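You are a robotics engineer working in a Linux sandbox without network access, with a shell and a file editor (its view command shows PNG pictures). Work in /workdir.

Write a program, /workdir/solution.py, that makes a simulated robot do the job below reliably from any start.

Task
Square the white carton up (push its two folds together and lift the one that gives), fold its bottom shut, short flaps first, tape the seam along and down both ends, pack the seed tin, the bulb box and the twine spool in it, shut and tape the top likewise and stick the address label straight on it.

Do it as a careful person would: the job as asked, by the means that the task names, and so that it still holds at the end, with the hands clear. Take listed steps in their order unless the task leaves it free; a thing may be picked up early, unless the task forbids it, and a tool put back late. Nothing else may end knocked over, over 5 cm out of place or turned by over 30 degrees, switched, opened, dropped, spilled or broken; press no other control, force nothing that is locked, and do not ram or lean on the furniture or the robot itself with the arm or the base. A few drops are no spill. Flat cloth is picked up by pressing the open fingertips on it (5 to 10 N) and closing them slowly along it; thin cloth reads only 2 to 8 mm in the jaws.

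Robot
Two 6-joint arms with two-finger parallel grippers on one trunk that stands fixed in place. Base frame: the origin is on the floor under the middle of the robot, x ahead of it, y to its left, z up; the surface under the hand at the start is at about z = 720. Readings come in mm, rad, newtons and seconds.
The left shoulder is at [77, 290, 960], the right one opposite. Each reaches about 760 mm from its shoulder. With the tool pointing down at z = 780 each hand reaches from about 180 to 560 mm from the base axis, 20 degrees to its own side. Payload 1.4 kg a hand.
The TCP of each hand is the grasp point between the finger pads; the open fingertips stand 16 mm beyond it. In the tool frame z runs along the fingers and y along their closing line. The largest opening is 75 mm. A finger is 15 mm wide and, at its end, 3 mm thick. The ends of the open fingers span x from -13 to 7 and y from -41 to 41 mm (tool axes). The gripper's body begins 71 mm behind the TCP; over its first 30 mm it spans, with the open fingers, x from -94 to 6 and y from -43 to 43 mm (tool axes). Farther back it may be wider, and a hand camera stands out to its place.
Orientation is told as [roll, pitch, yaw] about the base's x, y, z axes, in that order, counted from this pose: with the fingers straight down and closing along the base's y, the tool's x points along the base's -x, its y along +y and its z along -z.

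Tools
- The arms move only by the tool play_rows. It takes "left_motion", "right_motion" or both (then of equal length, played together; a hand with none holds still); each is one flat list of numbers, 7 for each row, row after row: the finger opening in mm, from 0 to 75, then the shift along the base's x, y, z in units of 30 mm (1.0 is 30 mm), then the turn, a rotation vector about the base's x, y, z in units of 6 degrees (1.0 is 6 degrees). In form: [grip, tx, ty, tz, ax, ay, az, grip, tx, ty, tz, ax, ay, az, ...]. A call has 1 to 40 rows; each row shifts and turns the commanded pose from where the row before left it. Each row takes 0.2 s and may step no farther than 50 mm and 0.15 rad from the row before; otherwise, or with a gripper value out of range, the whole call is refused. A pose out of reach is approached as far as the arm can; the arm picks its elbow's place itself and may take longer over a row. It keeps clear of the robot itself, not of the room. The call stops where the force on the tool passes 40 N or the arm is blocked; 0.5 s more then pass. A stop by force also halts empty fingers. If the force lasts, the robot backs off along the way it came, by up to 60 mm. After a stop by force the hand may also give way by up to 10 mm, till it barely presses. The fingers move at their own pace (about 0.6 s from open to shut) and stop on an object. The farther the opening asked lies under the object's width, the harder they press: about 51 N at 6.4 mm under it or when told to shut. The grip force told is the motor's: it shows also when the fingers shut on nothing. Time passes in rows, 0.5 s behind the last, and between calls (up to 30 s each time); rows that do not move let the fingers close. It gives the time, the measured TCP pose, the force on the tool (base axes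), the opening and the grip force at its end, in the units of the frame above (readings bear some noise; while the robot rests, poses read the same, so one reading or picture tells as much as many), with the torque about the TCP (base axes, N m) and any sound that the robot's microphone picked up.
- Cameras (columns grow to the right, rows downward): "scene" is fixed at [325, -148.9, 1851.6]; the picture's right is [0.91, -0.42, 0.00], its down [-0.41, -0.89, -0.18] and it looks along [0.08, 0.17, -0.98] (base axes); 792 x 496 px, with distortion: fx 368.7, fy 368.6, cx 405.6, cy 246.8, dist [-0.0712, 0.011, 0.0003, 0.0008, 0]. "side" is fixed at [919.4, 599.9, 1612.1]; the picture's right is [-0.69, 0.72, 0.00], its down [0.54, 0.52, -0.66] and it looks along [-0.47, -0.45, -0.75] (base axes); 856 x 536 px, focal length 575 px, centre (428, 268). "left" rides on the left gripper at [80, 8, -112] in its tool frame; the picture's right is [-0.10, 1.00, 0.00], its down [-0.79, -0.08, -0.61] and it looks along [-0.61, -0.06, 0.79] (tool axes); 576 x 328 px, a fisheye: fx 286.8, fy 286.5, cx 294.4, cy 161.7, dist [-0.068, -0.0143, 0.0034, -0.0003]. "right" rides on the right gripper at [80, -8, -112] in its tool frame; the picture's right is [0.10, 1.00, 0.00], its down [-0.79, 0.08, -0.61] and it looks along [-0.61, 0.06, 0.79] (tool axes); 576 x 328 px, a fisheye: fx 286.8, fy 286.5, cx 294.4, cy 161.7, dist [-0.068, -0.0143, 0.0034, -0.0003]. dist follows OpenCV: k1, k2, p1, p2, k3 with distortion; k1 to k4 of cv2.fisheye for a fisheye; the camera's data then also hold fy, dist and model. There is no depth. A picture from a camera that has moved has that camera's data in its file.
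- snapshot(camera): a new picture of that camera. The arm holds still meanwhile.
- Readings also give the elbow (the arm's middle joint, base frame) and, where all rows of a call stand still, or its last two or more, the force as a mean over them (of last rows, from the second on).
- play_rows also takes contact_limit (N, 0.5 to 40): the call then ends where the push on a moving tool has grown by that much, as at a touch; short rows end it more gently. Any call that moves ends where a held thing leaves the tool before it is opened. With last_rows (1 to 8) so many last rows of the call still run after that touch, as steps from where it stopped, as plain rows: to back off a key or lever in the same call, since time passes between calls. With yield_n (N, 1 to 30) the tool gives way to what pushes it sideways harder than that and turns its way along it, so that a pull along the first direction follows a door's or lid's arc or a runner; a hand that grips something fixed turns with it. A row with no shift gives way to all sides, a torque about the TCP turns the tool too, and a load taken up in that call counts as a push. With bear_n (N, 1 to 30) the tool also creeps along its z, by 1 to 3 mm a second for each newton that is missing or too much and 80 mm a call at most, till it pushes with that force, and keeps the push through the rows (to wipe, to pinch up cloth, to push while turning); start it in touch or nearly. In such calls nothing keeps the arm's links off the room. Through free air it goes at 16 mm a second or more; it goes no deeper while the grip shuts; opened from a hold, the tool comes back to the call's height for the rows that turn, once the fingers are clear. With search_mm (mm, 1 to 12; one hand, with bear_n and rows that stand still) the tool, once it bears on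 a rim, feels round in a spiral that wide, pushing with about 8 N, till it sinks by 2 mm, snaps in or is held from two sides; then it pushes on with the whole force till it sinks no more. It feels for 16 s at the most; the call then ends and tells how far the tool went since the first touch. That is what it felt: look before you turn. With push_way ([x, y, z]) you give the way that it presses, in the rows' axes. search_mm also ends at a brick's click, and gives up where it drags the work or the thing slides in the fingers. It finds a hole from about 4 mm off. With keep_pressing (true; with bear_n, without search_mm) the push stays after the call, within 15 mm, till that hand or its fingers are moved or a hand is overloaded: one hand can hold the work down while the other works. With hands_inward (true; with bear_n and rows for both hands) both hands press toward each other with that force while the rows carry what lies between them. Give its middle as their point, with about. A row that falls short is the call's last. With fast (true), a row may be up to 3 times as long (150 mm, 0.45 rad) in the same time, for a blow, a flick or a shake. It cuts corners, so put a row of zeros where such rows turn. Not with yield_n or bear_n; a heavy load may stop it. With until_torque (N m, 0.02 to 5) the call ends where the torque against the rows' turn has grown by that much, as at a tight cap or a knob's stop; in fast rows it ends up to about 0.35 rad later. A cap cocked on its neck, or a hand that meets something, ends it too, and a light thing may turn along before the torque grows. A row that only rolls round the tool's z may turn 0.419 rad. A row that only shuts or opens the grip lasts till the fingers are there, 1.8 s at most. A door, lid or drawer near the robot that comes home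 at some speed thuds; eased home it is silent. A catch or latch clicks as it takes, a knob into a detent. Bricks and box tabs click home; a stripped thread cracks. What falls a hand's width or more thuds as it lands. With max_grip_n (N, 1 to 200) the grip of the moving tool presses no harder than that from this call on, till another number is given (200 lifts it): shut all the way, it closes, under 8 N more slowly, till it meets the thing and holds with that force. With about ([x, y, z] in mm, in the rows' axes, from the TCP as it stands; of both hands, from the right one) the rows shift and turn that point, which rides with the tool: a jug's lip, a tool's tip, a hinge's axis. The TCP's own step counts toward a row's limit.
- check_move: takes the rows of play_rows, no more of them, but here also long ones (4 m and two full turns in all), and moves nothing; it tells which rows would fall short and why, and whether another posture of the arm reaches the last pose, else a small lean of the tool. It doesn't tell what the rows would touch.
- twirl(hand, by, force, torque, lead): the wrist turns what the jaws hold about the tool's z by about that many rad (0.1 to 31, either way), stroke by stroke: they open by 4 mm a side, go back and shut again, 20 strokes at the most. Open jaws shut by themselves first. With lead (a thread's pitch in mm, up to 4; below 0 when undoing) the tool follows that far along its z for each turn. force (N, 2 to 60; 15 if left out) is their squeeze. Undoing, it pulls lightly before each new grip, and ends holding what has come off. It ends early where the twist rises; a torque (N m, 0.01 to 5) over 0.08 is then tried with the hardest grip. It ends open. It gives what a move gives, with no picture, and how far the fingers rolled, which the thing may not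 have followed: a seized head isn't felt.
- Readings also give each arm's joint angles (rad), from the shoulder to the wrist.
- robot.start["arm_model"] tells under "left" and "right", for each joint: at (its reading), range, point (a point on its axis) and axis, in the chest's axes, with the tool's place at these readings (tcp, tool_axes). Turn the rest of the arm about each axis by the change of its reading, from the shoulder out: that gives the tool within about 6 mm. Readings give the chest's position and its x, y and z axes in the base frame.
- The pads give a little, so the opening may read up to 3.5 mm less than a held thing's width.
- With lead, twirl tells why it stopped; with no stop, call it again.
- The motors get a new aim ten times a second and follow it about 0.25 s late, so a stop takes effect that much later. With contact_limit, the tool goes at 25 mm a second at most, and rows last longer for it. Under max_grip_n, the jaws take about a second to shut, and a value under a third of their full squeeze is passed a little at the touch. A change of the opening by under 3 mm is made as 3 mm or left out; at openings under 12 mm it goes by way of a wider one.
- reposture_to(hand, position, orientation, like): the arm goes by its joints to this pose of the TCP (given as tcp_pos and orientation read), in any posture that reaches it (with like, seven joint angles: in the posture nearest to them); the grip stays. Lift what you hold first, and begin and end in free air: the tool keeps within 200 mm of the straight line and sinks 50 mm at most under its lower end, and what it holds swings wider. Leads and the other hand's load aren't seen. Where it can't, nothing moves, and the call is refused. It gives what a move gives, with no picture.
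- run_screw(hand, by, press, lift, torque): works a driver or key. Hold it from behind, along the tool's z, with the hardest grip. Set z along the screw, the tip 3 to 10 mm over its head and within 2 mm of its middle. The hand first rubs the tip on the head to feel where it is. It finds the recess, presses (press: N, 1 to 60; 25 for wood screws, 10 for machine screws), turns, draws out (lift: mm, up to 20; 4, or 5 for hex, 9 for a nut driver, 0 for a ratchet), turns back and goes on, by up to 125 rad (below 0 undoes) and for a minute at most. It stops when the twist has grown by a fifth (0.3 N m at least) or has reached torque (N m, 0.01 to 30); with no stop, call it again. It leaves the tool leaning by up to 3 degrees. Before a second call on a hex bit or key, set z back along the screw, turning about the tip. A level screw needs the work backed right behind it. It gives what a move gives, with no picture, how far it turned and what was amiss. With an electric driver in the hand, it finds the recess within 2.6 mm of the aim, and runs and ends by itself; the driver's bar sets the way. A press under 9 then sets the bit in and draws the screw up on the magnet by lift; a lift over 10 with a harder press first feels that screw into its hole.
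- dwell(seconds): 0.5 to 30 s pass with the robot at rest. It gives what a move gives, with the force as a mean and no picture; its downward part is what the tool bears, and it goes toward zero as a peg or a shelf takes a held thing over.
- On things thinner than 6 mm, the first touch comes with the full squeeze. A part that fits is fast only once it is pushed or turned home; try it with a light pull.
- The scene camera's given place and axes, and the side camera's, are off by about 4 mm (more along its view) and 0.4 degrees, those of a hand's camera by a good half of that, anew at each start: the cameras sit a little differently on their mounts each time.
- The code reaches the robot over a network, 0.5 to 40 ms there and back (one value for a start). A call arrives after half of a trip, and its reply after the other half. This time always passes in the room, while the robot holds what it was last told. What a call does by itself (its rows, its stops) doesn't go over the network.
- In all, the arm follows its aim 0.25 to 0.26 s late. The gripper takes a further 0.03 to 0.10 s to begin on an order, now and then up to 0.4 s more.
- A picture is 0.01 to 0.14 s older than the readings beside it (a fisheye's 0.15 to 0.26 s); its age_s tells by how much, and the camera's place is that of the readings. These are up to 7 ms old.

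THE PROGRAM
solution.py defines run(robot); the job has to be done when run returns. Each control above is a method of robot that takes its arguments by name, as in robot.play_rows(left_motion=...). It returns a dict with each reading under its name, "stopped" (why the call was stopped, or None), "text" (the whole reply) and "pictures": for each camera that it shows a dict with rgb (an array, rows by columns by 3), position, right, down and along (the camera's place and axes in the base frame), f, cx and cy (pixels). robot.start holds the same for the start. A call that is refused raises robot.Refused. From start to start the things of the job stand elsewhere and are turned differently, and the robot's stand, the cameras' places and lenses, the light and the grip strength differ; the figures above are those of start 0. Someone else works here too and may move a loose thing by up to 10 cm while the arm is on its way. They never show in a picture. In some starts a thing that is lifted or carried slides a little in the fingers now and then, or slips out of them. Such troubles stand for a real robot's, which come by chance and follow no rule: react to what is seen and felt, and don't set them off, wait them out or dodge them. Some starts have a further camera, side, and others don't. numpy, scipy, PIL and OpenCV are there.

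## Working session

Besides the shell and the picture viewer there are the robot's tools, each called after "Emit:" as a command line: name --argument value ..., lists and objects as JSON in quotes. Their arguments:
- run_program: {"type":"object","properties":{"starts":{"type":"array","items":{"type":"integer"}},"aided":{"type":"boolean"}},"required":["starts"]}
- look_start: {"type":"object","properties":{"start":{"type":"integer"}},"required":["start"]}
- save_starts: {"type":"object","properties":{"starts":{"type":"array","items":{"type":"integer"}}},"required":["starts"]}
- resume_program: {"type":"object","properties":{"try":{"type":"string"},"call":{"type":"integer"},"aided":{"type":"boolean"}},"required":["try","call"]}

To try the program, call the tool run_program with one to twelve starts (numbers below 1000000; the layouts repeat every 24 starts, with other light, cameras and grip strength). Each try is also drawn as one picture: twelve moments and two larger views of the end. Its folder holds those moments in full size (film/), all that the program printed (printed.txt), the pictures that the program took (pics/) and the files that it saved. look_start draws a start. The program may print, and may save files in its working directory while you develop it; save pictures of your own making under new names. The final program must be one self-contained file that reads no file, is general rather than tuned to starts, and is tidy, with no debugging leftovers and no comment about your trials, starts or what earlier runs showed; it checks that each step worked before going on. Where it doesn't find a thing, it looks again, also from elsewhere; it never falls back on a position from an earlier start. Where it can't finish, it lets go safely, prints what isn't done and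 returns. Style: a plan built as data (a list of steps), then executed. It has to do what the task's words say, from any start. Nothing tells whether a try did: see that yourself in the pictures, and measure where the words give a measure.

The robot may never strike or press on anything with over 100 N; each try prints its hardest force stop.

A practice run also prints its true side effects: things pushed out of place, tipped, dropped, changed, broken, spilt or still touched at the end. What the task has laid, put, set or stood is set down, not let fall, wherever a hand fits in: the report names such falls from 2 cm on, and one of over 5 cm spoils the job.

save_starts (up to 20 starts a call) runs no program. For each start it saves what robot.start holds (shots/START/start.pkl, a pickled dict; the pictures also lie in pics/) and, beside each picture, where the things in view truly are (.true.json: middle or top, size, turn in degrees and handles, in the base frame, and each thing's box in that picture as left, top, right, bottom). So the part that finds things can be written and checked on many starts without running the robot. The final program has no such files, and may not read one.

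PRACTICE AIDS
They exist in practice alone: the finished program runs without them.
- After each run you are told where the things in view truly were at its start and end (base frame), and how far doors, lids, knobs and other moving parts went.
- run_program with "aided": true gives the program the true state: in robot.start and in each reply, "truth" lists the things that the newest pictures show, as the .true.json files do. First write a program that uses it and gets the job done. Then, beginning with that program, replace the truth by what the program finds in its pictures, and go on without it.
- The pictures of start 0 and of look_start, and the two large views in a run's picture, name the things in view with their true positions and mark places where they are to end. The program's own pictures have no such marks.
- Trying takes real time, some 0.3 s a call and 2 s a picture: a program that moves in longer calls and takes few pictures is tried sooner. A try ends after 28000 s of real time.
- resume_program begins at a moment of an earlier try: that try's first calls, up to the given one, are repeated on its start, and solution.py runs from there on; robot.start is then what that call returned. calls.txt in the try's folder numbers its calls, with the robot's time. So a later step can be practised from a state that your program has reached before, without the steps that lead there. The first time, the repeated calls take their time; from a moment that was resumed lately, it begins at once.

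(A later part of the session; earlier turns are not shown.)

```bash
cd /workdir && cat dev/src/30_flat* dev/src/35_things* dev/src/40_carton* dev/src/50_job*
```

```text
# ---------------------------------------------------------------- the flat carton, and calibration on it
# Its frame: x from the fold that stays on the table to the fold that gives, y toward the top flaps.

def flat_features():
    """Points on the flat carton's outline and dark lines: place, outward normal, is it a line."""
    lines = [((-180, -42), (-180, 42), -X, 0), ((180.3, -45), (180.3, 45), X, 0), ((-31, -40), (-31, 40), X, 1)]
    for s in (1, -1):
        lines += [((-172, s * 122.6), (-38, s * 122.6), s * Y, 0), ((-24, s * 126.7), (172, s * 126.7), s * Y, 0),
                  ((-176.9, s * 54), (-176.9, s * 118), -X, 0), ((177, s * 56), (177, s * 122), X, 0),
                  ((-31.1, s * 56), (-31.1, s * 118), X, 1),
                  ((-170, s * 46.8), (-40, s * 46.8), Y, 1), ((-20, s * 50.7), (170, s * 50.7), Y, 1)]
    rows = []
    for start, end, normal, dark in lines:
        for x, y in np.linspace(start, end, int(norm(np.subtract(end, start)) / 7)):
            rows.append([x, y, np.interp(x, [-180, -30], [7, 12.3]), *normal, dark])
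    rows = np.array(rows)
    return rows[:, :3], rows[:, 3:6], rows[:, 6] > 0


FLAT_POINTS, FLAT_NORMALS, FLAT_LINES = flat_features()
FLAT_SLOTS = FLAT_LINES & (abs(FLAT_POINTS[:, 1]) > 55)


def match_flat(picture, camera, flat, reach):
    """Where the flat carton's features show, within some pixels of where they are expected."""
    points, outward = carry(flat, FLAT_POINTS), FLAT_NORMALS @ flat[:3, :3].T
    values, pixels, normals, usable = picture.profiles(points, np.cross(outward, Z), outward, reach + 3, camera)
    strength = np.where(FLAT_LINES[:, None], (values[:, 24:] + values[:, :-24]) / 2 - values[:, 12:-12],
                        values[:, 10:-14] - values[:, 14:-10])
    best = strength.argmax(1)
    found = usable & (strength.max(1) > 2.5) & (best > 0) & (best < strength.shape[1] - 1)
    if reach > 6 or not picture.fisheye:
        found &= ~FLAT_LINES | FLAT_SLOTS
    else:   # a cut edge that faces the camera shows its thickness
        found &= FLAT_LINES | (((camera[:3, 3] - points) * outward).sum(1) < 0) | (FLAT_NORMALS[:, 1] != 0)
    return FLAT_POINTS[found], pixels[np.arange(len(best)), best + 12][found], normals[found]


def fit_flat(picture, poses, start, reaches):
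    """Fit numbers from which poses() makes the camera's and the flat carton's pose."""
    for reach in reaches:
        points, pixels, normals = match_flat(picture, *poses(start), reach)

        def misfit(x):
            camera, flat = poses(x)
            return np.r_[((picture.project(carry(flat, points), camera) - pixels) * normals).sum(1),
                         (x - start) * reach / 300]
        fit = least_squares(misfit, start, loss="cauchy", f_scale=reach / 6, max_nfev=15)
        start = fit.x
    return fit, int((abs(fit.fun[:-len(start)]) < 0.8).sum())


def find_flat(picture):
    """The flat carton's pose in a picture from above, or None."""
    xs, ys = np.arange(50, 900, 4.0), np.arange(-520, 520, 4.0)
    view = picture.colours(grid(shift(z=TABLE + 10), xs, ys)).min(2).astype(np.float32)
    view = cv2.GaussianBlur(np.log(view + 20), (0, 0), 0.8)
    slopes = [cv2.Sobel(view, -1, *order) / 8 for order in ((1, 0), (0, 1))]
    damping = np.hypot(*slopes) + 0.04
    layers = [slope / damping for slope in slopes] + [np.clip(4 * (cv2.medianBlur(view, 5) - view), 0, 0.5)]
    best = (-np.inf,)
    for yaw in range(-180, 180, 2):
        cells = np.round(carry(rz(yaw), FLAT_POINTS)[:, :2] / 4).astype(int) + 56
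        weights = np.c_[-carry(rz(yaw), FLAT_NORMALS)[:, :2] * ~FLAT_LINES[:, None], 3 * FLAT_SLOTS]
        score = 0
        for layer, weight in zip(layers, weights.T):
            kernel = np.zeros((113, 113), np.float32)
            np.add.at(kernel, (cells[:, 1], cells[:, 0]), weight)
            score = score + cv2.filter2D(layer, -1, kernel)
        row, column = np.unravel_index(score.argmax(), score.shape)
        best = max(best, (score.max(), xs[column], ys[row], yaw))
    fit, count = fit_flat(picture, lambda x: (picture.pose, on_table(*x)), np.array(best[1:]), (5, 3, 2))
    return on_table(*fit.x) if count > 90 else None


def locate_camera(picture, flat):
    """A hand camera's true pose from its view of the flat carton, and the weight of each direction; or None."""
    best = (0, None)
    for lean in [(0, 0)] + [(x, y) for x in (-4, 0, 4) for y in (-4, 0, 4) if x or y]:
        fit, count = fit_flat(picture, lambda x: (nudged(picture.pose, x), flat), np.array([0, 0, 0, *lean, 0.0]),
                              (28, 20, 12, 8, 5, 3, 2))
        if count > best[0]:
            best = count, fit
        if count > 150:
            break
    count, fit = best
    if count < 100:
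        return None
    spread = inverse(fit.jac.T @ fit.jac) + np.diag([0.6, 0.6, 0.6, 0.15, 0.15, 0.15]) ** 2
    return nudged(picture.pose, fit.x), np.linalg.cholesky(inverse(spread)).T


def fingertip_pixels(arm, picture, backdrop):
    """Where the tips of the open fingers show against the brightest backdrop seen."""
    tips = []
    for tip in ([6, -39.3, 15], [6, 39.3, 15]):
        u, v = picture.project(tip, arm.mount).astype(int)
        patch = cv2.resize(backdrop[v - 25:v + 45, u - 30:u + 30], None, fx=4, fy=4, interpolation=cv2.INTER_CUBIC)
        labels, _ = ndimage.label(patch < np.percentile(patch, [4, 60]).mean())
        rows, columns = np.nonzero(labels == np.bincount(labels[labels > 0]).argmax())
        end = rows < rows.min() + 12
        tips.append((tip, np.array([u - 30, v - 25]) + (np.array([columns[end].mean(), rows.min()]) - 1.5) / 4))
    return tips


def calibrate(arm, views, flat):
    """Fit the arm's errors to its camera's views (picture, joint angles) of the flat carton."""
    backdrop = np.max([picture.grey for picture, _ in views], 0)
    usable = ndimage.binary_erosion(backdrop > 0.55 * np.percentile(backdrop, 85), iterations=2).astype(np.uint8)
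    lens = views[0][0]
    tips = fingertip_pixels(arm, lens, backdrop)
    usual = np.array([1, 1, 1, 3, 3, 3, 12, 12, 8, 2.5, 2.5, 2.5, 0.3, 0.3, 0.3])
    sights = []

    def misfit(errors):
        mount = nudged(arm.mount, errors[9:])
        return np.concatenate([errors / usual] + [(lens.project(tip, mount) - pixel) / 0.7 for tip, pixel in tips]
                              + [weight @ difference(seen, arm.camera_pose(bent, errors))
                                 for bent, seen, weight in sights])
    for picture, bent in views:
        picture.usable, picture.pose = usable, arm.camera_pose(bent)
        found = locate_camera(picture, flat)
        if found:
            sights.append((bent, *found))
            arm.errors = least_squares(misfit, arm.errors, loss="soft_l1", f_scale=2).x
    return len(sights) >= 5 and np.median(abs(misfit(arm.errors))) < 2
# ---------------------------------------------------------------- the loose things
# A thing's frame lies on the table under its middle, x along its length.

TIN, BULBS, SPOOL, FEEDER, LABEL, GUN = "seed tin", "bulb box", "twine spool", "feeder", "label", "tape gun"
SIZES = {TIN: (95, 56, 28), BULBS: (105, 55, 40), SPOOL: (52, 52, 40), FEEDER: (118, 120, 75), LABEL: (114, 76, 75)}
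GUN_REST = shift(z=29)
COMPASS = np.array([(cos(a), sin(a)) for a in range(0, 360, 10)])
WORKTOP = grid(shift(z=TABLE), np.arange(230, 900, 10.0), np.arange(-740, 740, 10.0))

# Tests on red, green and blue, taken relative to the table's.
TINTS = {
    TIN: lambda r, g, b: (g > 1.14 * r) & (g > 1.14 * b) & (g > 0.2),
    BULBS: lambda r, g, b: (b > 1.25 * g) & (r > 1.08 * g) & (b > r) & (b > 0.2),
    SPOOL: lambda r, g, b: (r > 1.33 * b) & (g > 0.74 * r) & (g > 1.15 * b) & (r > 0.3),
    LABEL: lambda r, g, b: (b > 1.3) & (b > 0.8 * r),
    GUN: lambda r, g, b: (r > 2.1 * g) & (b > 0.62 * g) & (r > 0.3),
}


def cuboid(xs, ys, zs):
    return np.array([(x, y, z) for x in np.linspace(*xs, 3) for y in np.linspace(*ys, 3) for z in zs])


def ring(x, y, z, radius):
    return np.c_[radius * COMPASS + (x, y), np.full(len(COMPASS), z)]


def outline(name):
    """Points that span the coloured part of a thing."""
    if name == GUN:
        return np.vstack([ring(*HUB[:2], 55, 37), cuboid((-294, -200), (HANDLE - 10.5, HANDLE + 10.5), (13, 45))])
    length, width, height = SIZES[name]
    if name == SPOOL:
        return np.vstack([ring(0, 0, z, width / 2) for z in (0, height)])
    return cuboid((-length / 2, length / 2), (-width / 2, width / 2), (height * (name == LABEL), height))


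def solids(name, pose):
    """A thing on the table as blocks."""
    if name == GUN:
        return [block(pose, (-296, -160), (HANDLE - 12, HANDLE + 12), (0, 46)), block(pose, (-70, 13), (-13, 45), (0, 58)),
                *(block(pose @ shift(*HUB) @ rz(a), (-55, 55), (-23, 23), (0, 58)) for a in (0, 45, 90, 135))]
    length, width, height = SIZES[name]
    return [block(pose, (-length / 2, length / 2), (-width / 2, width / 2), ((height - 1) * (name == LABEL), height))]


def balanced(picture):
    """The picture's red, green and blue relative to the table's."""
    colours = picture.colours(WORKTOP[20:-20, 15:-15]).reshape(-1, 3)
    return np.moveaxis(picture.rgb / np.median(colours[colours.min(1) > 25], 0), 2, 0)


def patches(picture, name):
    """The largest patches of a thing's colour that lie over the table: their pixels, and about where they are."""
    mask = TINTS[name](*balanced(picture))
    mask = ndimage.binary_propagation(ndimage.binary_erosion(mask), np.ones((3, 3)), mask)
    table = WORKTOP.reshape(-1, 3)
    seen = picture.project(table + 30 * Z)
    scale = picture.focal[0] / (picture.pose[2, 3] - TABLE - 30)
    labels, _ = ndimage.label(ndimage.distance_transform_edt(~mask) <= 1 + 22 * scale * (name == GUN))
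    labels *= mask
    areas = np.bincount(labels[mask], minlength=1) / scale ** 2
    for label in np.flatnonzero((areas > 900) & (areas < 20000)):
        pixels = np.argwhere(labels == label)[:, ::-1]
        distances = norm(seen - pixels.mean(0), axis=1)
        if distances.min() < 12 * scale:
            yield pixels, table[distances.argmin()]


def find_thing(picture, name):
    """A thing's pose from the hull of its coloured patch, or None."""
    points, best = outline(name), (2.0 if name == LABEL else 3.5, None)
    for pixels, place in patches(picture, name):
        hull = (pixels @ COMPASS.T).max(0)
        scale = norm(picture.pose[:3, 3] - place) / picture.focal[0]

        def pose(x):
            return on_table(*x[:3]) @ shift(*-points.mean(0)[:2])

        def misfit(x):
            return np.r_[((picture.project(carry(pose(x), points)) @ COMPASS.T).max(0) - hull) * scale + x[3], x[3]]
        for yaw in range(0, 360 if name == GUN else 180, 60):
            fit = least_squares(misfit, [*place[:2], yaw, 0], loss="soft_l1", f_scale=2, max_nfev=25)
            best = min(best, (np.sqrt(np.mean(fit.fun ** 2)), pose(fit.x)), key=lambda pair: pair[0])
    find_thing.last = best[0]
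    return best[1]


def find_label(picture):
    """The label on the feeder, x from its free end to the end that has the dark feeder round it; or None."""
    label = find_thing(picture, LABEL)
    if label is None:
        return None
    rim = shift(z=SIZES[FEEDER][2]), np.arange(62, 82, 4), np.arange(-50, 51, 10)
    return min((label @ rz(turn) for turn in (0, 180)), key=lambda pose: picture.colours(carry(pose, grid(*rim))).mean())


def find_board(picture, flat):
    """The instruction board that leans behind the work, as blocks."""
    points = grid(shift(z=TABLE), np.arange(620, 1000, 4.0), np.arange(-500, 500, 4.0))
    inside = (abs(carry(inverse(flat), points))[..., :2] < [192, 139]).all(-1)
    bright = (read_at(balanced(picture).min(0), picture.project(points)) > 1.25) & ~inside
    labels, count = ndimage.label(ndimage.binary_opening(ndimage.binary_fill_holes(bright), iterations=2))
    if not count:
        return []
    board = labels == np.bincount(labels[labels > 0]).argmax()
    x, y = points[board.any(1), board.argmax(1)[board.any(1)], :2].T
    line = least_squares(lambda k: np.polyval(k, y) - x, [0, np.median(x)], loss="cauchy", f_scale=4)
    y = y[abs(line.fun) < 60]
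    foot = on_table(line.x[1], 0, -np.degrees(np.arctan(line.x[0])))
    return [block(foot @ ry(25), (0, 150), (y.min(), y.max()), (0, 300))]
# ---------------------------------------------------------------- the opened carton

# Search grids: the steps of shift, turn, shear and flap angle, and how many of each to either side.
COARSE_GRIDS = ((8, 4, 0, 0), (17, 11, 0, 0)), ((7, 4, 0, 8), (10, 7, 0, 11))
FINE_GRIDS = ((2.5, 1.5, 3, 3), (3, 2, 2, 30)), ((1.5, 1, 2, 2), (2, 1, 2, 4)), ((0.7, 0.4, 0.7, 1), (2, 2, 1, 2))


def tape_mask(picture):
    r, g, b = balanced(picture)
    return ndimage.binary_opening((r > 1.9 * b) & (g > 1.35 * b) & (r > 0.25), np.ones((2, 2)))


def covered(picture, balls):
    """The pixels that some balls hide."""
    mask = np.zeros(picture.grey.shape, np.uint8)
    radii = (balls[:, 3] + 9) * picture.focal[0] / norm(balls[:, :3] - picture.pose[:3, 3], axis=1)
    for pixel, radius in zip(picture.project(balls[:, :3]).astype(int).tolist(), radii):
        cv2.circle(mask, pixel, int(radius + 1), 1, -1)
    return mask > 0


def edge_maps(picture, hidden):
    """How much each pixel speaks for (above 0) or against an edge, in twelve directions; then for a brown cut edge.

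    Beside that, how much more it speaks against one by looking like the bare table.
    """
    red, _, blue = np.moveaxis(np.log(picture.rgb.astype(np.float32) + 25), 2, 0)
    unknown = hidden | ndimage.binary_dilation(ndimage.binary_erosion(tape_mask(picture)), iterations=4)
    u, v = np.meshgrid(np.arange(-6, 7), np.arange(-6, 7))
    edges, cuts = [], []
    for angle in range(0, 180, 15):
        along, across = (u * cos(angle) + v * sin(angle)) / 2.5, v * cos(angle) - u * sin(angle)
        bell = np.exp(-(along ** 2 + across ** 2) / 2)
        step, line = (bell * (np.average(shape, weights=bell) - shape) / bell.sum() for shape in (across, across ** 2))
        edges.append(np.hypot(cv2.filter2D(blue, -1, step), cv2.filter2D(blue, -1, line)) / 0.06)
        cuts.append(cv2.filter2D(red - blue, -1, line).clip(0) / 0.035)
    strength = np.float32(edges + cuts)
    bare = ~ndimage.binary_fill_holes(ndimage.maximum_filter(balanced(picture).mean(0), 3) > 1.15)
    doubt = np.float32([bare] * 12 + [0 * bare] * 12) * 0.7 / (1 + (2 * strength) ** 2)
    return (strength / (strength + 1) - 0.22) * ~unknown, doubt * ~unknown


def rim(panel):
    """Points round a panel: each with the next 1 mm along the edge and, on a flap, one 1 mm out of the cut."""
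    _, y, z = panel.half
    is_flap = 2 * z < FLAP + 1
    corners = np.array([(0, y, -z), (0, y, z), (0, -y, z), (0, -y, -z), (0, y, -z)])[:5 - is_flap]
    return carry(panel.pose, np.vstack([
        np.linspace(a, b, int(norm(b - a) / 12) + 2)[1:-1, None] + [0 * X, unit(b - a), is_flap * np.cross(unit(b - a), X)]
        for a, b in zip(corners, corners[1:])]))


def in_sight(points, eye, panels):
    """Which points no panel hides from the eye."""
    seen = np.ones(len(points), bool)
    for panel in panels:
        start, end = carry(inverse(panel.pose), points), carry(inverse(panel.pose), eye)
        crossing = start + (end - start) * (start[:, :1] / (start[:, :1] - end[0]))
        seen &= (start[:, 0] * np.sign(end[0]) > -1) | (abs(crossing) > panel.half).any(1)
    return seen


def carton_edges(picture, carton, angles, searching):
    """The edge points in sight, which of them show a cut, and their weights for the body and each flap's angles."""
    panels, eye = carton.panels(), picture.pose[:3, 3]
    parts = list(enumerate(panels))[4:] + [(i, carton.flap_panel(i, a)) for i in range(4) for a in angles[i]]
    rims = [rim(panel) for _, panel in parts]
    rims = [r[in_sight(r[:, 0], eye, panels[:i] + panels[i + 1:])] for (i, _), r in zip(parts, rims)]
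    rims[:8] = [np.vstack(rims[:8])]
    points, body = np.vstack(rims), len(rims[0])
    pixels = picture.project(points[:, 0])
    along = picture.project(points[:, 1]) - pixels
    # Edges that fall on the body's in the picture add little.
    crowd = (np.exp(-cdist(pixels, pixels[:body]) ** 2 / 8) * (unit(along) @ unit(along[:body]).T) ** 4).sum(1)
    crowd[body:] = 1 + 4 * searching * crowd[body:]
    facing = ((points[:, 2] - points[:, 0]) * unit(eye - points[:, 0])).sum(1).clip(0.3) - 0.3
    weights = np.repeat(np.eye(len(rims)), [len(r) for r in rims], 0) * norm(along, axis=1, keepdims=True)
    weights = np.vstack([weights * ((1 - facing) / crowd)[:, None], 3 * (weights * facing[:, None])[facing > 0]])
    return (np.vstack([points, points[facing > 0]]), np.arange(len(weights)) >= len(points),
            np.float32(weights / norm(along, axis=1).max()))


def fit_carton(picture, maps, carton, expected, steps, counts):
    """The best-matching carton on a grid of shifts, turns and shears, each flap at its best angle; and its score."""
    shifts, turns, shears, swings = (step * np.arange(-count, count + 1) for step, count in zip(steps, counts))
    shifts = np.array([(x, y, 0) for x in shifts for y in shifts])
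    maps = ndimage.maximum_filter(maps, (1, 3, 3)) if steps[0] > 4 else maps
    angles = [np.unique([SHUT] if angle == SHUT else np.clip(angle + swings, -25, 89)) for angle in carton.flaps[:4]]
    best = (-np.inf,)
    for shear in shears:
        sheared = carton.sheared(carton.corner + shear)
        edges, cut, weights = carton_edges(picture, sheared, angles, swings.max() > 20)
        for turn in turns:
            pose = nudged(sheared.pose, np.array([0, 0, 0, 0, 0, turn]))
            points = carry(pose @ inverse(sheared.pose), edges)
            direction = np.round(bearing(np.diff(picture.project(points), axis=1)[:, 0].T) / 15) % 12
            pixels = picture.project(points[:, 0] + shifts[:, None]).clip(0, np.array(maps.shape[:0:-1]) - 1)
            pixels[..., 1] += (direction + 12 * cut) * maps.shape[1]
            scores = cv2.remap(maps.reshape(-1, maps.shape[2]), np.float32(pixels), None, cv2.INTER_LINEAR) @ weights
            body, *flaps = np.split(scores, np.cumsum([1, *map(len, angles[:3])]), 1)
            flaps = [score - np.minimum(abs(a - usual) / 16, 2) for score, a, usual in zip(flaps, angles, expected.flaps)]
            total = body[:, 0] + sum(score.max(1) for score in flaps) - abs(sheared.corner - expected.corner) / 8
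            at = total.argmax()
            if total[at] > best[0]:
                found = sheared.folded({i: float(angles[i][flaps[i][at].argmax()]) for i in range(4)})
                best = total[at], found._replace(pose=shift(*shifts[at]) @ pose)
    return best


def find_carton(picture, guesses, balls):
    """The carton in a picture from above, starting from guesses at it; or None. The balls may hide parts of it."""
    maps, doubt = edge_maps(picture, covered(picture, balls))
    fits = []
    for guess, coarse in product(guesses, COARSE_GRIDS):
        carton = fit_carton(picture, maps - doubt, guess, guess, *coarse)[1]
        fits.append((*fit_carton(picture, maps - doubt, carton, guess, *FINE_GRIDS[0]), guess))
    score, carton, guess = max(fits, key=lambda fit: fit[0])
    for fine in FINE_GRIDS[1:]:
        score, carton = fit_carton(picture, maps, carton, guess, *fine)
    find_carton.last = [round(float(score))]
    return carton if score > (15 if carton.flaps[LEFT] == SHUT else 32) else None


def lying_carton(flat, corner):
    return Carton(flat @ shift(-75, 0, 1.5) @ rx(90) @ rz(180 + corner) @ shift(-WIDTH / 2) @ rz(-corner), corner)


def find_lying(picture, before, balls):
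    """The flat carton's pose and None; or, if it is open to some degree, its pose if flat and the carton; or None."""
    flat = find_flat(picture)
    if flat is not None:
        return flat, None
    carton = find_carton(picture, [lying_carton(before, corner) for corner in (79, 58, 38, 18)], balls)
    if carton is None:
        return None
    return on_table(*carton.wall(LEFT)[:2, 3], bearing(-carton.pose[:, 0])) @ shift(75), carton
# ---------------------------------------------------------------- knowing the table

# Views of the flat carton for calibration: inward heading, tilt, roll, the camera's distance.
VIEWS = ((95, 40, -5, 400), (65, 30, 35, 350), (5, 55, 125, 390), (-20, 55, 175, 300),
         (-20, 30, 15, 360), (65, 10, -65, 370), (90, 50, -165, 400), (60, 55, -120, 380))
FIXED = [block(np.eye(4), (230, 2000), (-1500, 1500), (0, TABLE)), block(np.eye(4), (-200, 153), (-360, 360), (0, 960))]


class Bench(Rig):
    """The rig, and what is known about the things on the table."""

    def __init__(self, robot):
        super().__init__(robot)
        self.flat = self.carton = None
        self.outcomes = []      # the ways in which the carton may have come to lie since it was last seen
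        self.things, self.board = {}, []

    def around(self, *without):
        """The board and the things on the table as blocks."""
        return self.board + [part for name, pose in self.things.items() if name not in without
                             for part in solids(name, pose)]

    def obstacles(self, *without):
        """All that an arm can run into, without the named things and the numbered panels of the carton."""
        panels = self.carton.panels() if self.carton else []
        return FIXED + self.around(*without) + [panel for i, panel in enumerate(panels) if i not in without]

    def go(self, orders, speed=240.0):
        self.travel({arm: to if isinstance(to, Order) else Order(to) for arm, to in orders.items()}, self.obstacles(), speed)

    def park(self, *arms):
        away = [arm for arm in arms or self.arms if not arm.parked]
        if away:
            self.go({arm: PARKED for arm in away})

    def search(self, what, finder):
        """Look for something from above; if need be again, with the arms out of the way on this side or that."""
        for swing in (None, 0, -0.5, 0.5):
            if swing is not None:
                self.go({arm: PARKED + [swing, 0, 0, 0, 0, 0] for arm in self.arms})
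            found = finder(self.scene())
            if found is not None:
                return found
        raise Failed(f"the {what} is not to be seen")

    def see_flat(self):
        self.flat = self.search("flat carton", find_flat)
        return self.flat

    def see_lying(self):
        """The pose that the lying carton would have if flat, and how far it is open."""
        self.flat, self.carton = self.search("carton", lambda picture: find_lying(picture, self.flat, self.shapes()))
        return self.flat, self.carton.corner if self.carton else 0

    def see_carton(self):
        guesses = self.outcomes or [self.carton]
        self.carton = self.search("carton", lambda picture: find_carton(picture, guesses, self.shapes()))
        self.outcomes = []
        return self.carton

    def glimpse(self, flaps):
        """Look at the carton, whose flaps should be at these angles now, past the arms; give the picture."""
        guess, picture = self.carton.folded(flaps), self.scene()
        self.carton = find_carton(picture, [guess], self.shapes()) or guess
        return picture

    def see(self, name):
        self.things[name] = self.search(name, find_label if name == LABEL else lambda picture: find_thing(picture, name))
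        if name == LABEL:
            self.things[FEEDER] = self.things[LABEL] @ shift(26)
        return self.things[name]

    def shapes(self):
        return np.vstack([arm.shape(arm.joints, arm.grip) for arm in self.arms])

    def survey(self):
        for arm in self.arms:
            self.anchor(arm, PARKED)
        self.board = find_board(self.scene(), self.see_flat())
        for name in (LABEL, TIN, BULBS, SPOOL, GUN):
            self.see(name)

    def calibrate_arms(self):
        for arm in self.arms:
            flat, views, stuck = self.see_flat(), [], np.zeros(6)
            for heading, tilt, roll, distance in VIEWS:
                poses = [arm.view(flat[:3, 3] + (x, 0, 10), -arm.side * heading, tilt, -arm.side * roll, distance)
                         for x in (0, 40, -30, 80)]
                poses = [pose for pose in poses if arm.ease([pose], 75, self.obstacles()) > 10]
                if poses:
                    self.go({arm: Order(poses[0], 75)})
                    views.append((*self.glance(arm), arm.bent))
                    stuck += np.clip(arm.aim - arm.joints, -0.01, 0.01) * arm.way
            arm.friction = arm.friction + stuck / (len(views) + 4)
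            self.park(arm)
            if not calibrate(arm, views, flat):
                raise Failed(f"the {arm.name} arm could not be calibrated")
```

```bash
cd /workdir && sed -n 1,380p dev/src/55_steps.py
```

```text
# ---------------------------------------------------------------- the steps

# Where the carton stands for folding and taping, for turning over and for packing: there both arms reach best.
FOLDING, FLIPPING, PACKING = on_table(485, 20, 44), on_table(465, 0, 90), on_table(450, -20, 108)
ELBOW_ROOM = block(np.eye(4), (300, 660), (-235, 250), (TABLE, TABLE + 60))
FLOOR = 6 - HEIGHT / 2


def pinch(carton, index, angle, along, heading, lean, up=40.0, out=0.0):
    """The fingers astride a flap."""
    return carton.flap(index, angle) @ tool((0, along, up), heading, lean) @ shift(z=-out)


def short_pinch(carton, arm, lean, out=0.0):
    """The fingers astride the short flap on the arm's own side; drawn back, they point away from the shoulder."""
    hand = pinch(carton, 1 - arm.side, 0, 8 * arm.side, -90 * arm.side, lean, 50, out)
    tilt = out / 2.4 * hand[:2, 1] @ unit(arm.base[:2] - hand[:2, 3])
    return hand @ shift(z=FINGERTIP) @ rx(tilt) @ shift(z=-FINGERTIP)


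def flap_push(carton, index, angle, up, along):
    """A point on a creased flap's outer face, and the push that holds the flap at that angle."""
    flap = carton.flap(index, angle)
    moment = (250, 320)[index % 2] * np.clip((angle - carton.flaps[index]) / 29, 0, 1)
    return carry(flap, [3, along, up]), -flap[:3, 0] * moment / up


def pin(flat, y, z):
    return flat @ tool((-65, y, z), 80, 35, -80)


def hook(flat, x, z, tilt):
    """The open hand over the flat carton, with the tip of the finger behind the fold at x and z."""
    return flat @ tool((x, -40, z), 180, tilt, -90) @ shift(y=35)


def hooked_up(flat, angle):
    return hook(flat, 28 + 150 * cos(angle), 150 * sin(angle) - angle / 10, np.interp(angle, [0, 30, 90, 140], [17, 30, 40, 50]))


def spindle(carton, arm, up, roll, apart=0.0):
    """The shut fingertips on the end wall on the arm's own side, with the carton raised and rolled between them."""
    pivot = shift(z=up) @ carton.wall(1 - arm.side) @ shift(1.5 + apart, -4 * arm.side, -25)
    return pivot @ rx(-45 * arm.side) @ tool((0, 0, 0), 180, 71 - apart / 2, arm.side * (165 - roll))


def holding(carton):
    """The shut fingertips on the top, well beside the seam."""
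    return carton.seam @ tool((-55, -60, 1), 48, 75)


def top_grasp(name, turn, tilt, lean=0.0, along=0.0):
    """The hand across the top of a thing, in the thing's frame."""
    return rz(turn) @ shift(along, 0, SIZES[name][2] - 17) @ rx(lean) @ tool((0, 0, 0), 0, tilt)


def gun_grasp(along, tilt, turn):
    """The hand across the gun's handle, in the gun's frame."""
    return shift(along, HANDLE) @ rz(turn) @ ry(180 - tilt)


CARRYING, TAPING = gun_grasp(-206, 15, 0), gun_grasp(-186, -5, 180)
# The hand is nearly as long as the carton; its tilt and the place of its grip shift a box toward one end.
BOX_GRIPS = [(turn, tilt, 0, along) for tilt, along in ((-18, 12), (-8, 20), (0, 26), (10, 30)) for turn in (0, 180)]
ROLLING = ((50, 0), (55, 30), (50, 60), (40, 90), (28, 135), (10, 184), (-27, 184))


def stuffing(name):
    """Balls that fill a thing's lower half."""
    if name == GUN:
        return moved(GUN_REST, GUN_SHAPE)
    x, y = np.array(SIZES[name][:2]) / (2.6 if name == SPOOL else 2) - 8
    return np.c_[cuboid((-x, x), (-y, y), [10]), np.full(9, 10)]


def between(start, end, part):
    return nudged(start, difference(start, end) * part)


class Job(Bench):
    """The steps of the job. Each looks first, may be begun anew, and raises Failed unless it has worked."""

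    def __init__(self, robot):
        super().__init__(robot)
        self.gun_home = self.gun_park = None
        self.flat_goal = self.folding = self.flipping = self.packing = None
        self.weight = 1.7

    def recover(self):
        """Back out of any touch, put back what is still held, and draw the arms in."""
        for arm in self.arms:
            if arm.taken is None or arm.width < 10:
                arm.unload()
            if not arm.parked:
                here = arm.pose
                with suppress(Failed):
                    self.move({arm: Order(here, None if arm.taken or arm.width < 0.5 else min(75, arm.width + 20)), "rows": 3})
                    self.move({arm: shift(z=70) @ here if arm.taken else shift(z=15) @ here @ shift(z=-55)}, speed=60)
        for arm in self.arms:
            if arm.taken:
                self.set_down(arm, *arm.taken)
        self.park()

    # ---- loose things

    def close_on(self, arm, name, grasp, width, force):
        """Come down on a thing from just above it, grip it and lift it."""
        pose = self.things[name] @ grasp
        self.move({arm: pose @ shift(z=-58), "speed": 100}, {arm: pose @ shift(z=-30)}, speed=50)
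        self.settle(arm, within=2)
        self.move({arm: pose}, speed=30)
        if arm.lag @ pose[:3, 2] > 9:
            raise Failed(f"a finger came down on the {name}")
        self.shut(force, arm)
        if abs(arm.width + 1 - width) > 5:
            raise Failed(f"the {name} is not in the fingers")
        arm.taken = name, self.things.pop(name), grasp
        arm.held = moved(inverse(grasp), stuffing(name))
        arm.load = (4.0, carry(inverse(grasp), [-125, 42, 29])) if name == GUN else (0.8, Z * FINGERTIP)
        self.move({arm: shift(z=65) @ pose}, speed=70)

    def pick(self, arm, name, grasps):
        """Take a small thing, after a close look at it; tell by which of the grasps."""
        for _ in range(4):
            pose = self.things[name]
            grasp = arm.choose(grasps, lambda g: [pose @ g, shift(z=65) @ pose @ g], 75, self.obstacles(name), 7)
            self.go({arm: Order(pose @ grasp @ shift(22, 0, -105), 75)})
            seen = find_thing(self.glance(arm)[0], name)
            if seen is None:
                self.park(arm)
                self.see(name)
                continue
            turn = wrap(difference(pose, seen)[5], 180) * (name != SPOOL)
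            self.things[name] = on_table(*seen[:2, 3], bearing(pose[:, 0]) + turn)
            if norm((seen - pose)[:2, 3]) < 18 and abs(turn) < 8:
                self.close_on(arm, name, grasp, SIZES[name][1], 12)
                return grasp
        raise Failed(f"the {name} could not be taken")

    def set_down(self, arm, name, pose, grasp):
        hand = pose @ grasp
        self.go({arm: shift(z=65) @ hand}, 150)
        self.move({arm: shift(z=14) @ hand}, speed=80)
        arm.unload()
        self.move({arm: shift(z=-2) @ hand}, speed=25)
        self.move({arm: Order(grip=min(75, arm.width + 28)), "rows": 4}, {arm: shift(z=65) @ hand})
        self.things[name] = pose

    def shift_thing(self, arm, name, keep_free):
        """Move a small thing to a free place within easy reach."""
        old = self.things[name]
        grasp = self.pick(arm, name, [top_grasp(name, turn, tilt, lean) for lean, tilt, turn in product(
            (0, 8, -8, 18, -18), (0, 15, 30, 45), range(0, 360, 45 if name == SPOOL else 180))])
        places = [on_table(x, arm.side * y, yaw) for x in range(400, 500, 20) for y in range(280, 541, 20)
                  for yaw in (90, -90, 45, -135, 135, -45, 0, 180)]
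        places.sort(key=lambda place: norm((place - old)[:2, 3]))
        place = arm.choose(places, lambda p: [p @ grasp], 75, self.around() + keep_free, 22)
        self.set_down(arm, name, place, grasp)
        self.park(arm)
        self.see(name)

    def make_room(self, name):
        """Move a thing that lies in the way of the work, or too far off to be taken with the hand upright."""
        pose = self.see(name)
        ease = max(self.right.ease([shift(z=z) @ pose @ top_grasp(name, *grip) for z in (0, 65)], 75,
                                   self.around(name, TIN)) for grip in BOX_GRIPS)
        if gap(moved(pose, stuffing(name)), [ELBOW_ROOM]) < 0 or ease < 6:
            feeder = block(self.things[FEEDER], (-130, 90), (-95, 95), (0, 75))
            self.shift_thing(self.right, name, [ELBOW_ROOM, self.flat_block(self.flat), feeder])

    @staticmethod
    def flat_block(flat, swing=0):
        return block(flat, (-182 - swing, 182), (-128, 128), (0, 60))

    # ---- the tape gun

    def take_gun(self, grasp):
        pose, grasp = self.see(GUN), GUN_REST @ grasp
        self.go({self.left: Order(pose @ grasp @ shift(z=-85), 60)})
        self.close_on(self.left, GUN, grasp, 22, 200)

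    def clear_of_feeder(self, place, height, hands):
        """The place, swung round the robot until the carton and the right hand have room beside the feeder."""
        feeder = self.around(GUN, SPOOL, TIN, BULBS)

        def room(pose):
            corners = np.c_[carry(pose, cuboid((-LENGTH / 2, LENGTH / 2), (-WIDTH / 2, WIDTH / 2), [70])), np.full(9, 20)]
            return min(12, gap(corners, feeder), self.right.ease(hands(Carton(pose @ shift(z=height))), 0, feeder))
        return max((shift(60) @ rz(angle) @ shift(-60) @ place for angle in range(0, 19, 2)), key=room)

    def choose_places(self):
        """Where to work on the carton, and where to lay the gun so that the hand can take it either way round."""
        right = self.right
        self.flat_goal = right.choose([on_table(530, y, -90 - (y - 20) / 4) for y in range(30, 141, 10)],
                                      lambda flat: [hook(flat, 192, 0, 17), hooked_up(flat, 139)], 70, self.around(GUN, SPOOL))
        self.folding = self.clear_of_feeder(FOLDING, HEIGHT / 2, lambda carton: [holding(carton)])
        self.packing = self.clear_of_feeder(PACKING, HEIGHT / 2, lambda carton: [short_pinch(carton, right, 20)])
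        self.flipping = self.clear_of_feeder(FLIPPING, HEIGHT / 2 + FLAP,
                                             lambda carton: [spindle(carton, right, *stage) for stage in ROLLING])
        keep_free = [self.flat_block(self.flat), self.flat_block(self.flat_goal, 55),
                     block(self.flipping, (0, 255), (-100, 80), (0, 60))]
        places = [on_table(x, y, yaw) @ shift(195, -HANDLE) for y in range(420, 581, 20)
                  for x in range(380, 541, 20) for yaw in (-60, -45, -75, -30)]
        places = [p for p in places if carry(p, [-125, 42, 0])[1] < 540
                  and self.left.ease([p @ shift(z=z) @ g for z in (29, 94) for g in (CARRYING, TAPING)], 60, FIXED) > 8]
        for without in ((GUN,), (GUN, SPOOL)):
            rooms = [gap(moved(p, stuffing(GUN)), keep_free + self.around(*without)) for p in places]
            self.gun_park = places[np.argmax(np.minimum(rooms, 45))]
            if max(rooms) > 25:
                break
        if SPOOL in without:
            self.shift_thing(self.left, SPOOL, keep_free + [block(self.gun_park, (-310, 20), (-25, 120), (0, 60))])

    def park_gun(self):
        self.gun_home = self.things[GUN] if self.gun_home is None else self.gun_home
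        self.take_gun(CARRYING)
        self.set_down(self.left, GUN, self.gun_park, GUN_REST @ CARRYING)
        self.park()

    def return_gun(self):
        self.take_gun(CARRYING)
        blocks = self.around() + (self.carton.panels() if self.carton else [])
        home = self.left.choose([shift(y=y) @ self.gun_home for y in (0, 15, 30)],
                                lambda p: [p @ GUN_REST @ CARRYING], 50, blocks, 10)
        self.set_down(self.left, GUN, home, GUN_REST @ CARRYING)
        self.park()
        off = difference(*(pose @ shift(-141, 50) for pose in (self.gun_home, self.see(GUN))))
        if norm(off[:2]) > 42 or abs(off[5]) > 20:
            raise Failed("the tape gun is not back in its place")

    # ---- opening the carton

    def slide(self, start, end, spots, height, inward, tilt, force):
        """Slide what lies at one pose to another, with the shut fingertips pressed on two spots of it."""
        def hands(part, up=0.0, press=0.0, drag=0.0):
            here, ahead = between(start, end, part), between(start, end, part + 0.01)
            return {arm: Order(tool(carry(here, spot) + (height + up) * Z, -arm.side * inward, tilt), 0,
                               press * (drag * unit(carry(ahead, spot) - carry(here, spot)) - Z))
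                    for arm, spot in zip(self.arms, spots)}
        self.go(hands(0, 70))
        self.move(hands(0, 15), {**hands(0, -2), "speed": 25}, {**hands(0, 0, force), "rows": 3})
        beyond = 1 + 6 / norm(carry(end, spots) - carry(start, spots), axis=1).max()
        self.move(*(hands(part, 0, force, 0.35) for part in np.linspace(0.01, beyond, 5)), speed=40)
        self.move(hands(1), hands(1, 60))
        self.park()

    def place_flat(self):
        rim = np.c_[FLAT_POINTS[~FLAT_LINES], np.zeros((~FLAT_LINES).sum())]
        for stroke in range(7):
            flat = self.see_flat()
            off = difference(flat, self.flat_goal)
            if norm(off[:2]) < 12 + 2 * stroke and abs(off[5]) < 4 + stroke / 2:
                return
            turn = np.clip(off[5], -55, 55)

            def room(*poses):
                return min(gap(moved(between(a, b, part), rim), self.around())
                           for a, b in zip(poses, poses[1:]) for part in np.linspace(0.1, 1, 10))
            yaw, goal = bearing(flat[:, 0]), self.flat_goal[:2, 3]
            ends = [on_table(x, y, yaw + part * turn) for part in (1, 0.3) for x, y in
                    [goal, *product((500, 470, 440), goal[1] + np.array([0, 30, -30, 60]))]]
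            end = max(ends, key=lambda pose: min(12, room(flat, pose, self.flat_goal)))
            spots = [carry(rz(-yaw - difference(flat, end)[5] / 2), [0, 95 * arm.side, 0]) for arm in self.arms]
            self.slide(flat, end, spots, 8, 28, 25, 4 + stroke / 2)
        raise Failed("the flat carton would not slide to its place")

    def pin_down(self, flat):
        """Slip the left fingertips onto the narrow rim by which the lower layer sticks out, and press it down."""
        left = self.left
        table = self.touch(left, pin(flat, -140, 0), 10)
        self.move({left: pin(flat, -140, 0)})
        hover = table + 8
        for _ in range(5):
            self.move({left: pin(flat, -160, hover + 6)}, {left: pin(flat, -154, hover)}, {left: pin(flat, -131, hover)}, speed=30)
            self.settle(left)
            self.move({left: pin(flat, -118, hover)}, speed=12)
            too_low = left.tip[2] < TABLE + table + 4.3
            self.move({left: Order(pin(flat, -117, table + 3), push=-10 * Z), "rows": 4})
            if not too_low and -0.7 < left.tip[2] - TABLE - table < 5.5:
                return
            hover += 1 if left.tip[2] < TABLE + table + 5.5 else -1
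            self.move({left: pin(flat, -121, hover + 8)}, speed=30)
        raise Failed("the fingers missed the rim of the lower layer")

    def square_up(self):
        """Hold the lower layer down, push the fold that gives toward the other and lift it to well past square."""
        left, right = self.arms
        flat, start = self.see_lying()
        if start > 68:
            return
        inward = -flat[:3, 0]
        right.point = np.array([0, -35, FINGERTIP])

        def behind(back, up):
            return shift(*-back * inward + up * Z) @ hooked_up(flat, start)

        def lifted(angle, force):
            return {right: Order(hooked_up(flat, angle), push=force * inward), "speed": np.clip(angle, 25, 70)}
        self.go({left: Order(pin(flat, -145, 60), 0), right: Order(behind(14, 80), 70)})
        self.pin_down(flat)
        self.move({right: behind(14, 8)}, {right: Order(behind(12, 1), push=-2 * Z), "rows": 4}, speed=70)
        self.move({left: Order(pin(flat, -117, 4), push=-18 * Z - 2 * inward),
                   right: Order(behind(-2, 1), push=6 * inward - Z), "rows": 6})
        self.move(*(lifted(angle, force) for angle, force in zip((7, 18, 32, 50, 72, 95, 117, 139), (5, 5, 4, 3, 2, 2, 2, 2))
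                    if angle > start))
        self.move(*(lifted(angle, 0) for angle in (123, 107, 91, 75)))
        self.move({right: shift(z=70) @ hooked_up(flat, 72)}, {left: pin(flat, -135, 15), "speed": 60}, {left: pin(flat, -160, 70)})
        right.unload()
        self.carton = lying_carton(flat, 79)
        self.park()
        if self.see_lying()[1] < 68:
            raise Failed("the carton did not open")

    def grip_short_flaps(self, carton, leans):
        self.go({arm: Order(short_pinch(carton, arm, leans[arm], 48), 40) for arm in self.arms})
        self.move({arm: short_pinch(carton, arm, leans[arm]) for arm in self.arms}, speed=60)
        self.shut(25, *self.arms)
        self.check_flaps(*self.arms)
        for arm in self.arms:
            arm.load = (self.weight / 2, Z * 100)

    @staticmethod
    def check_flaps(*arms):
        if any(not 0.8 < arm.width < 9 for arm in arms):
            raise Failed("a flap is not in the fingers")

    def bring(self, poses, leans, speed=55.0):
        self.move(*({arm: short_pinch(Carton(pose), arm, leans[arm]) for arm in self.arms} for pose in poses), speed=speed)
        self.carton = self.carton._replace(pose=poses[-1])

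    def release_short_flaps(self, pose, leans):
        for arm in self.arms:
            arm.unload()
        self.bring([pose], leans, 30)
        self.move({**{arm: Order(grip=50) for arm in self.arms}, "rows": 3},
                  {arm: short_pinch(Carton(pose), arm, leans[arm], 48) for arm in self.arms})
        self.park()

    def stand_up(self):
        """Tip the lying carton onto its top flaps, by its short bottom flaps."""
        lying = self.see_carton()
        if lying.pose[2, 2] > 0.5:
            return
        foot = lying.wall(LEFT)[:3, 3]
        start, end = on_table(*foot[:2], bearing(lying.pose[:, 0])), on_table(465, 10, 90)

        def tipped(angle, up=6):
            return between(start, end, angle / 90) @ shift(z=76 * cos(angle) + 127 * sin(angle) + up) @ rx(angle - 90)
        leans = dict.fromkeys(self.arms, -30)
        self.grip_short_flaps(lying, leans)
        self.outcomes = [lying, Carton(tipped(90, -1), 87)]
        self.bring([tipped(angle) for angle in (0, 15, 30, 48)] + [tipped(48, 0)], leans)
        for arm in self.arms:
            leans[arm] = 20
            self.move({arm: Order(grip=25), "rows": 3}, {arm: short_pinch(Carton(tipped(48, 0)), arm, 20)}, speed=100)
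            self.shut(25, arm)
        self.bring([tipped(angle) for angle in (60, 75, 90)], leans)
        self.release_short_flaps(tipped(90, -1), leans)
        if self.see_carton().pose[2, 2] < 0.5:
            raise Failed("the carton fell back on its side")

    def turn(self, place):
        """Take the standing carton to a place by its short flaps."""
        for _ in range(5):
            carton = self.see_carton()
            goal = shift(z=carton.pose[2, 3] - TABLE) @ place
            off = difference(carton.pose, goal)
            if norm(off[:2]) < 16 and abs(off[5]) < 4:
                return
            for part in (1, 0.6, 0.35):
                way = [shift(z=6) @ between(carton.pose, goal, part * step) for step in np.linspace(0, 1, 6)]

                def path(arm, lean):
                    return [short_pinch(Carton(pose), arm, lean, out) for pose in way for out in (0, 48)]
                leans = {arm: arm.choose((20, 32, 8, 44, -5, 55, -18, -30), lambda lean: path(arm, lean), 40, FIXED + self.around())
                         for arm in self.arms}
                if min(arm.ease(path(arm, leans[arm]), 40, FIXED) for arm in self.arms) > 5:
                    break
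            self.grip_short_flaps(carton, leans)
            self.outcomes = [carton, carton._replace(pose=shift(z=-6) @ way[-1])]
```

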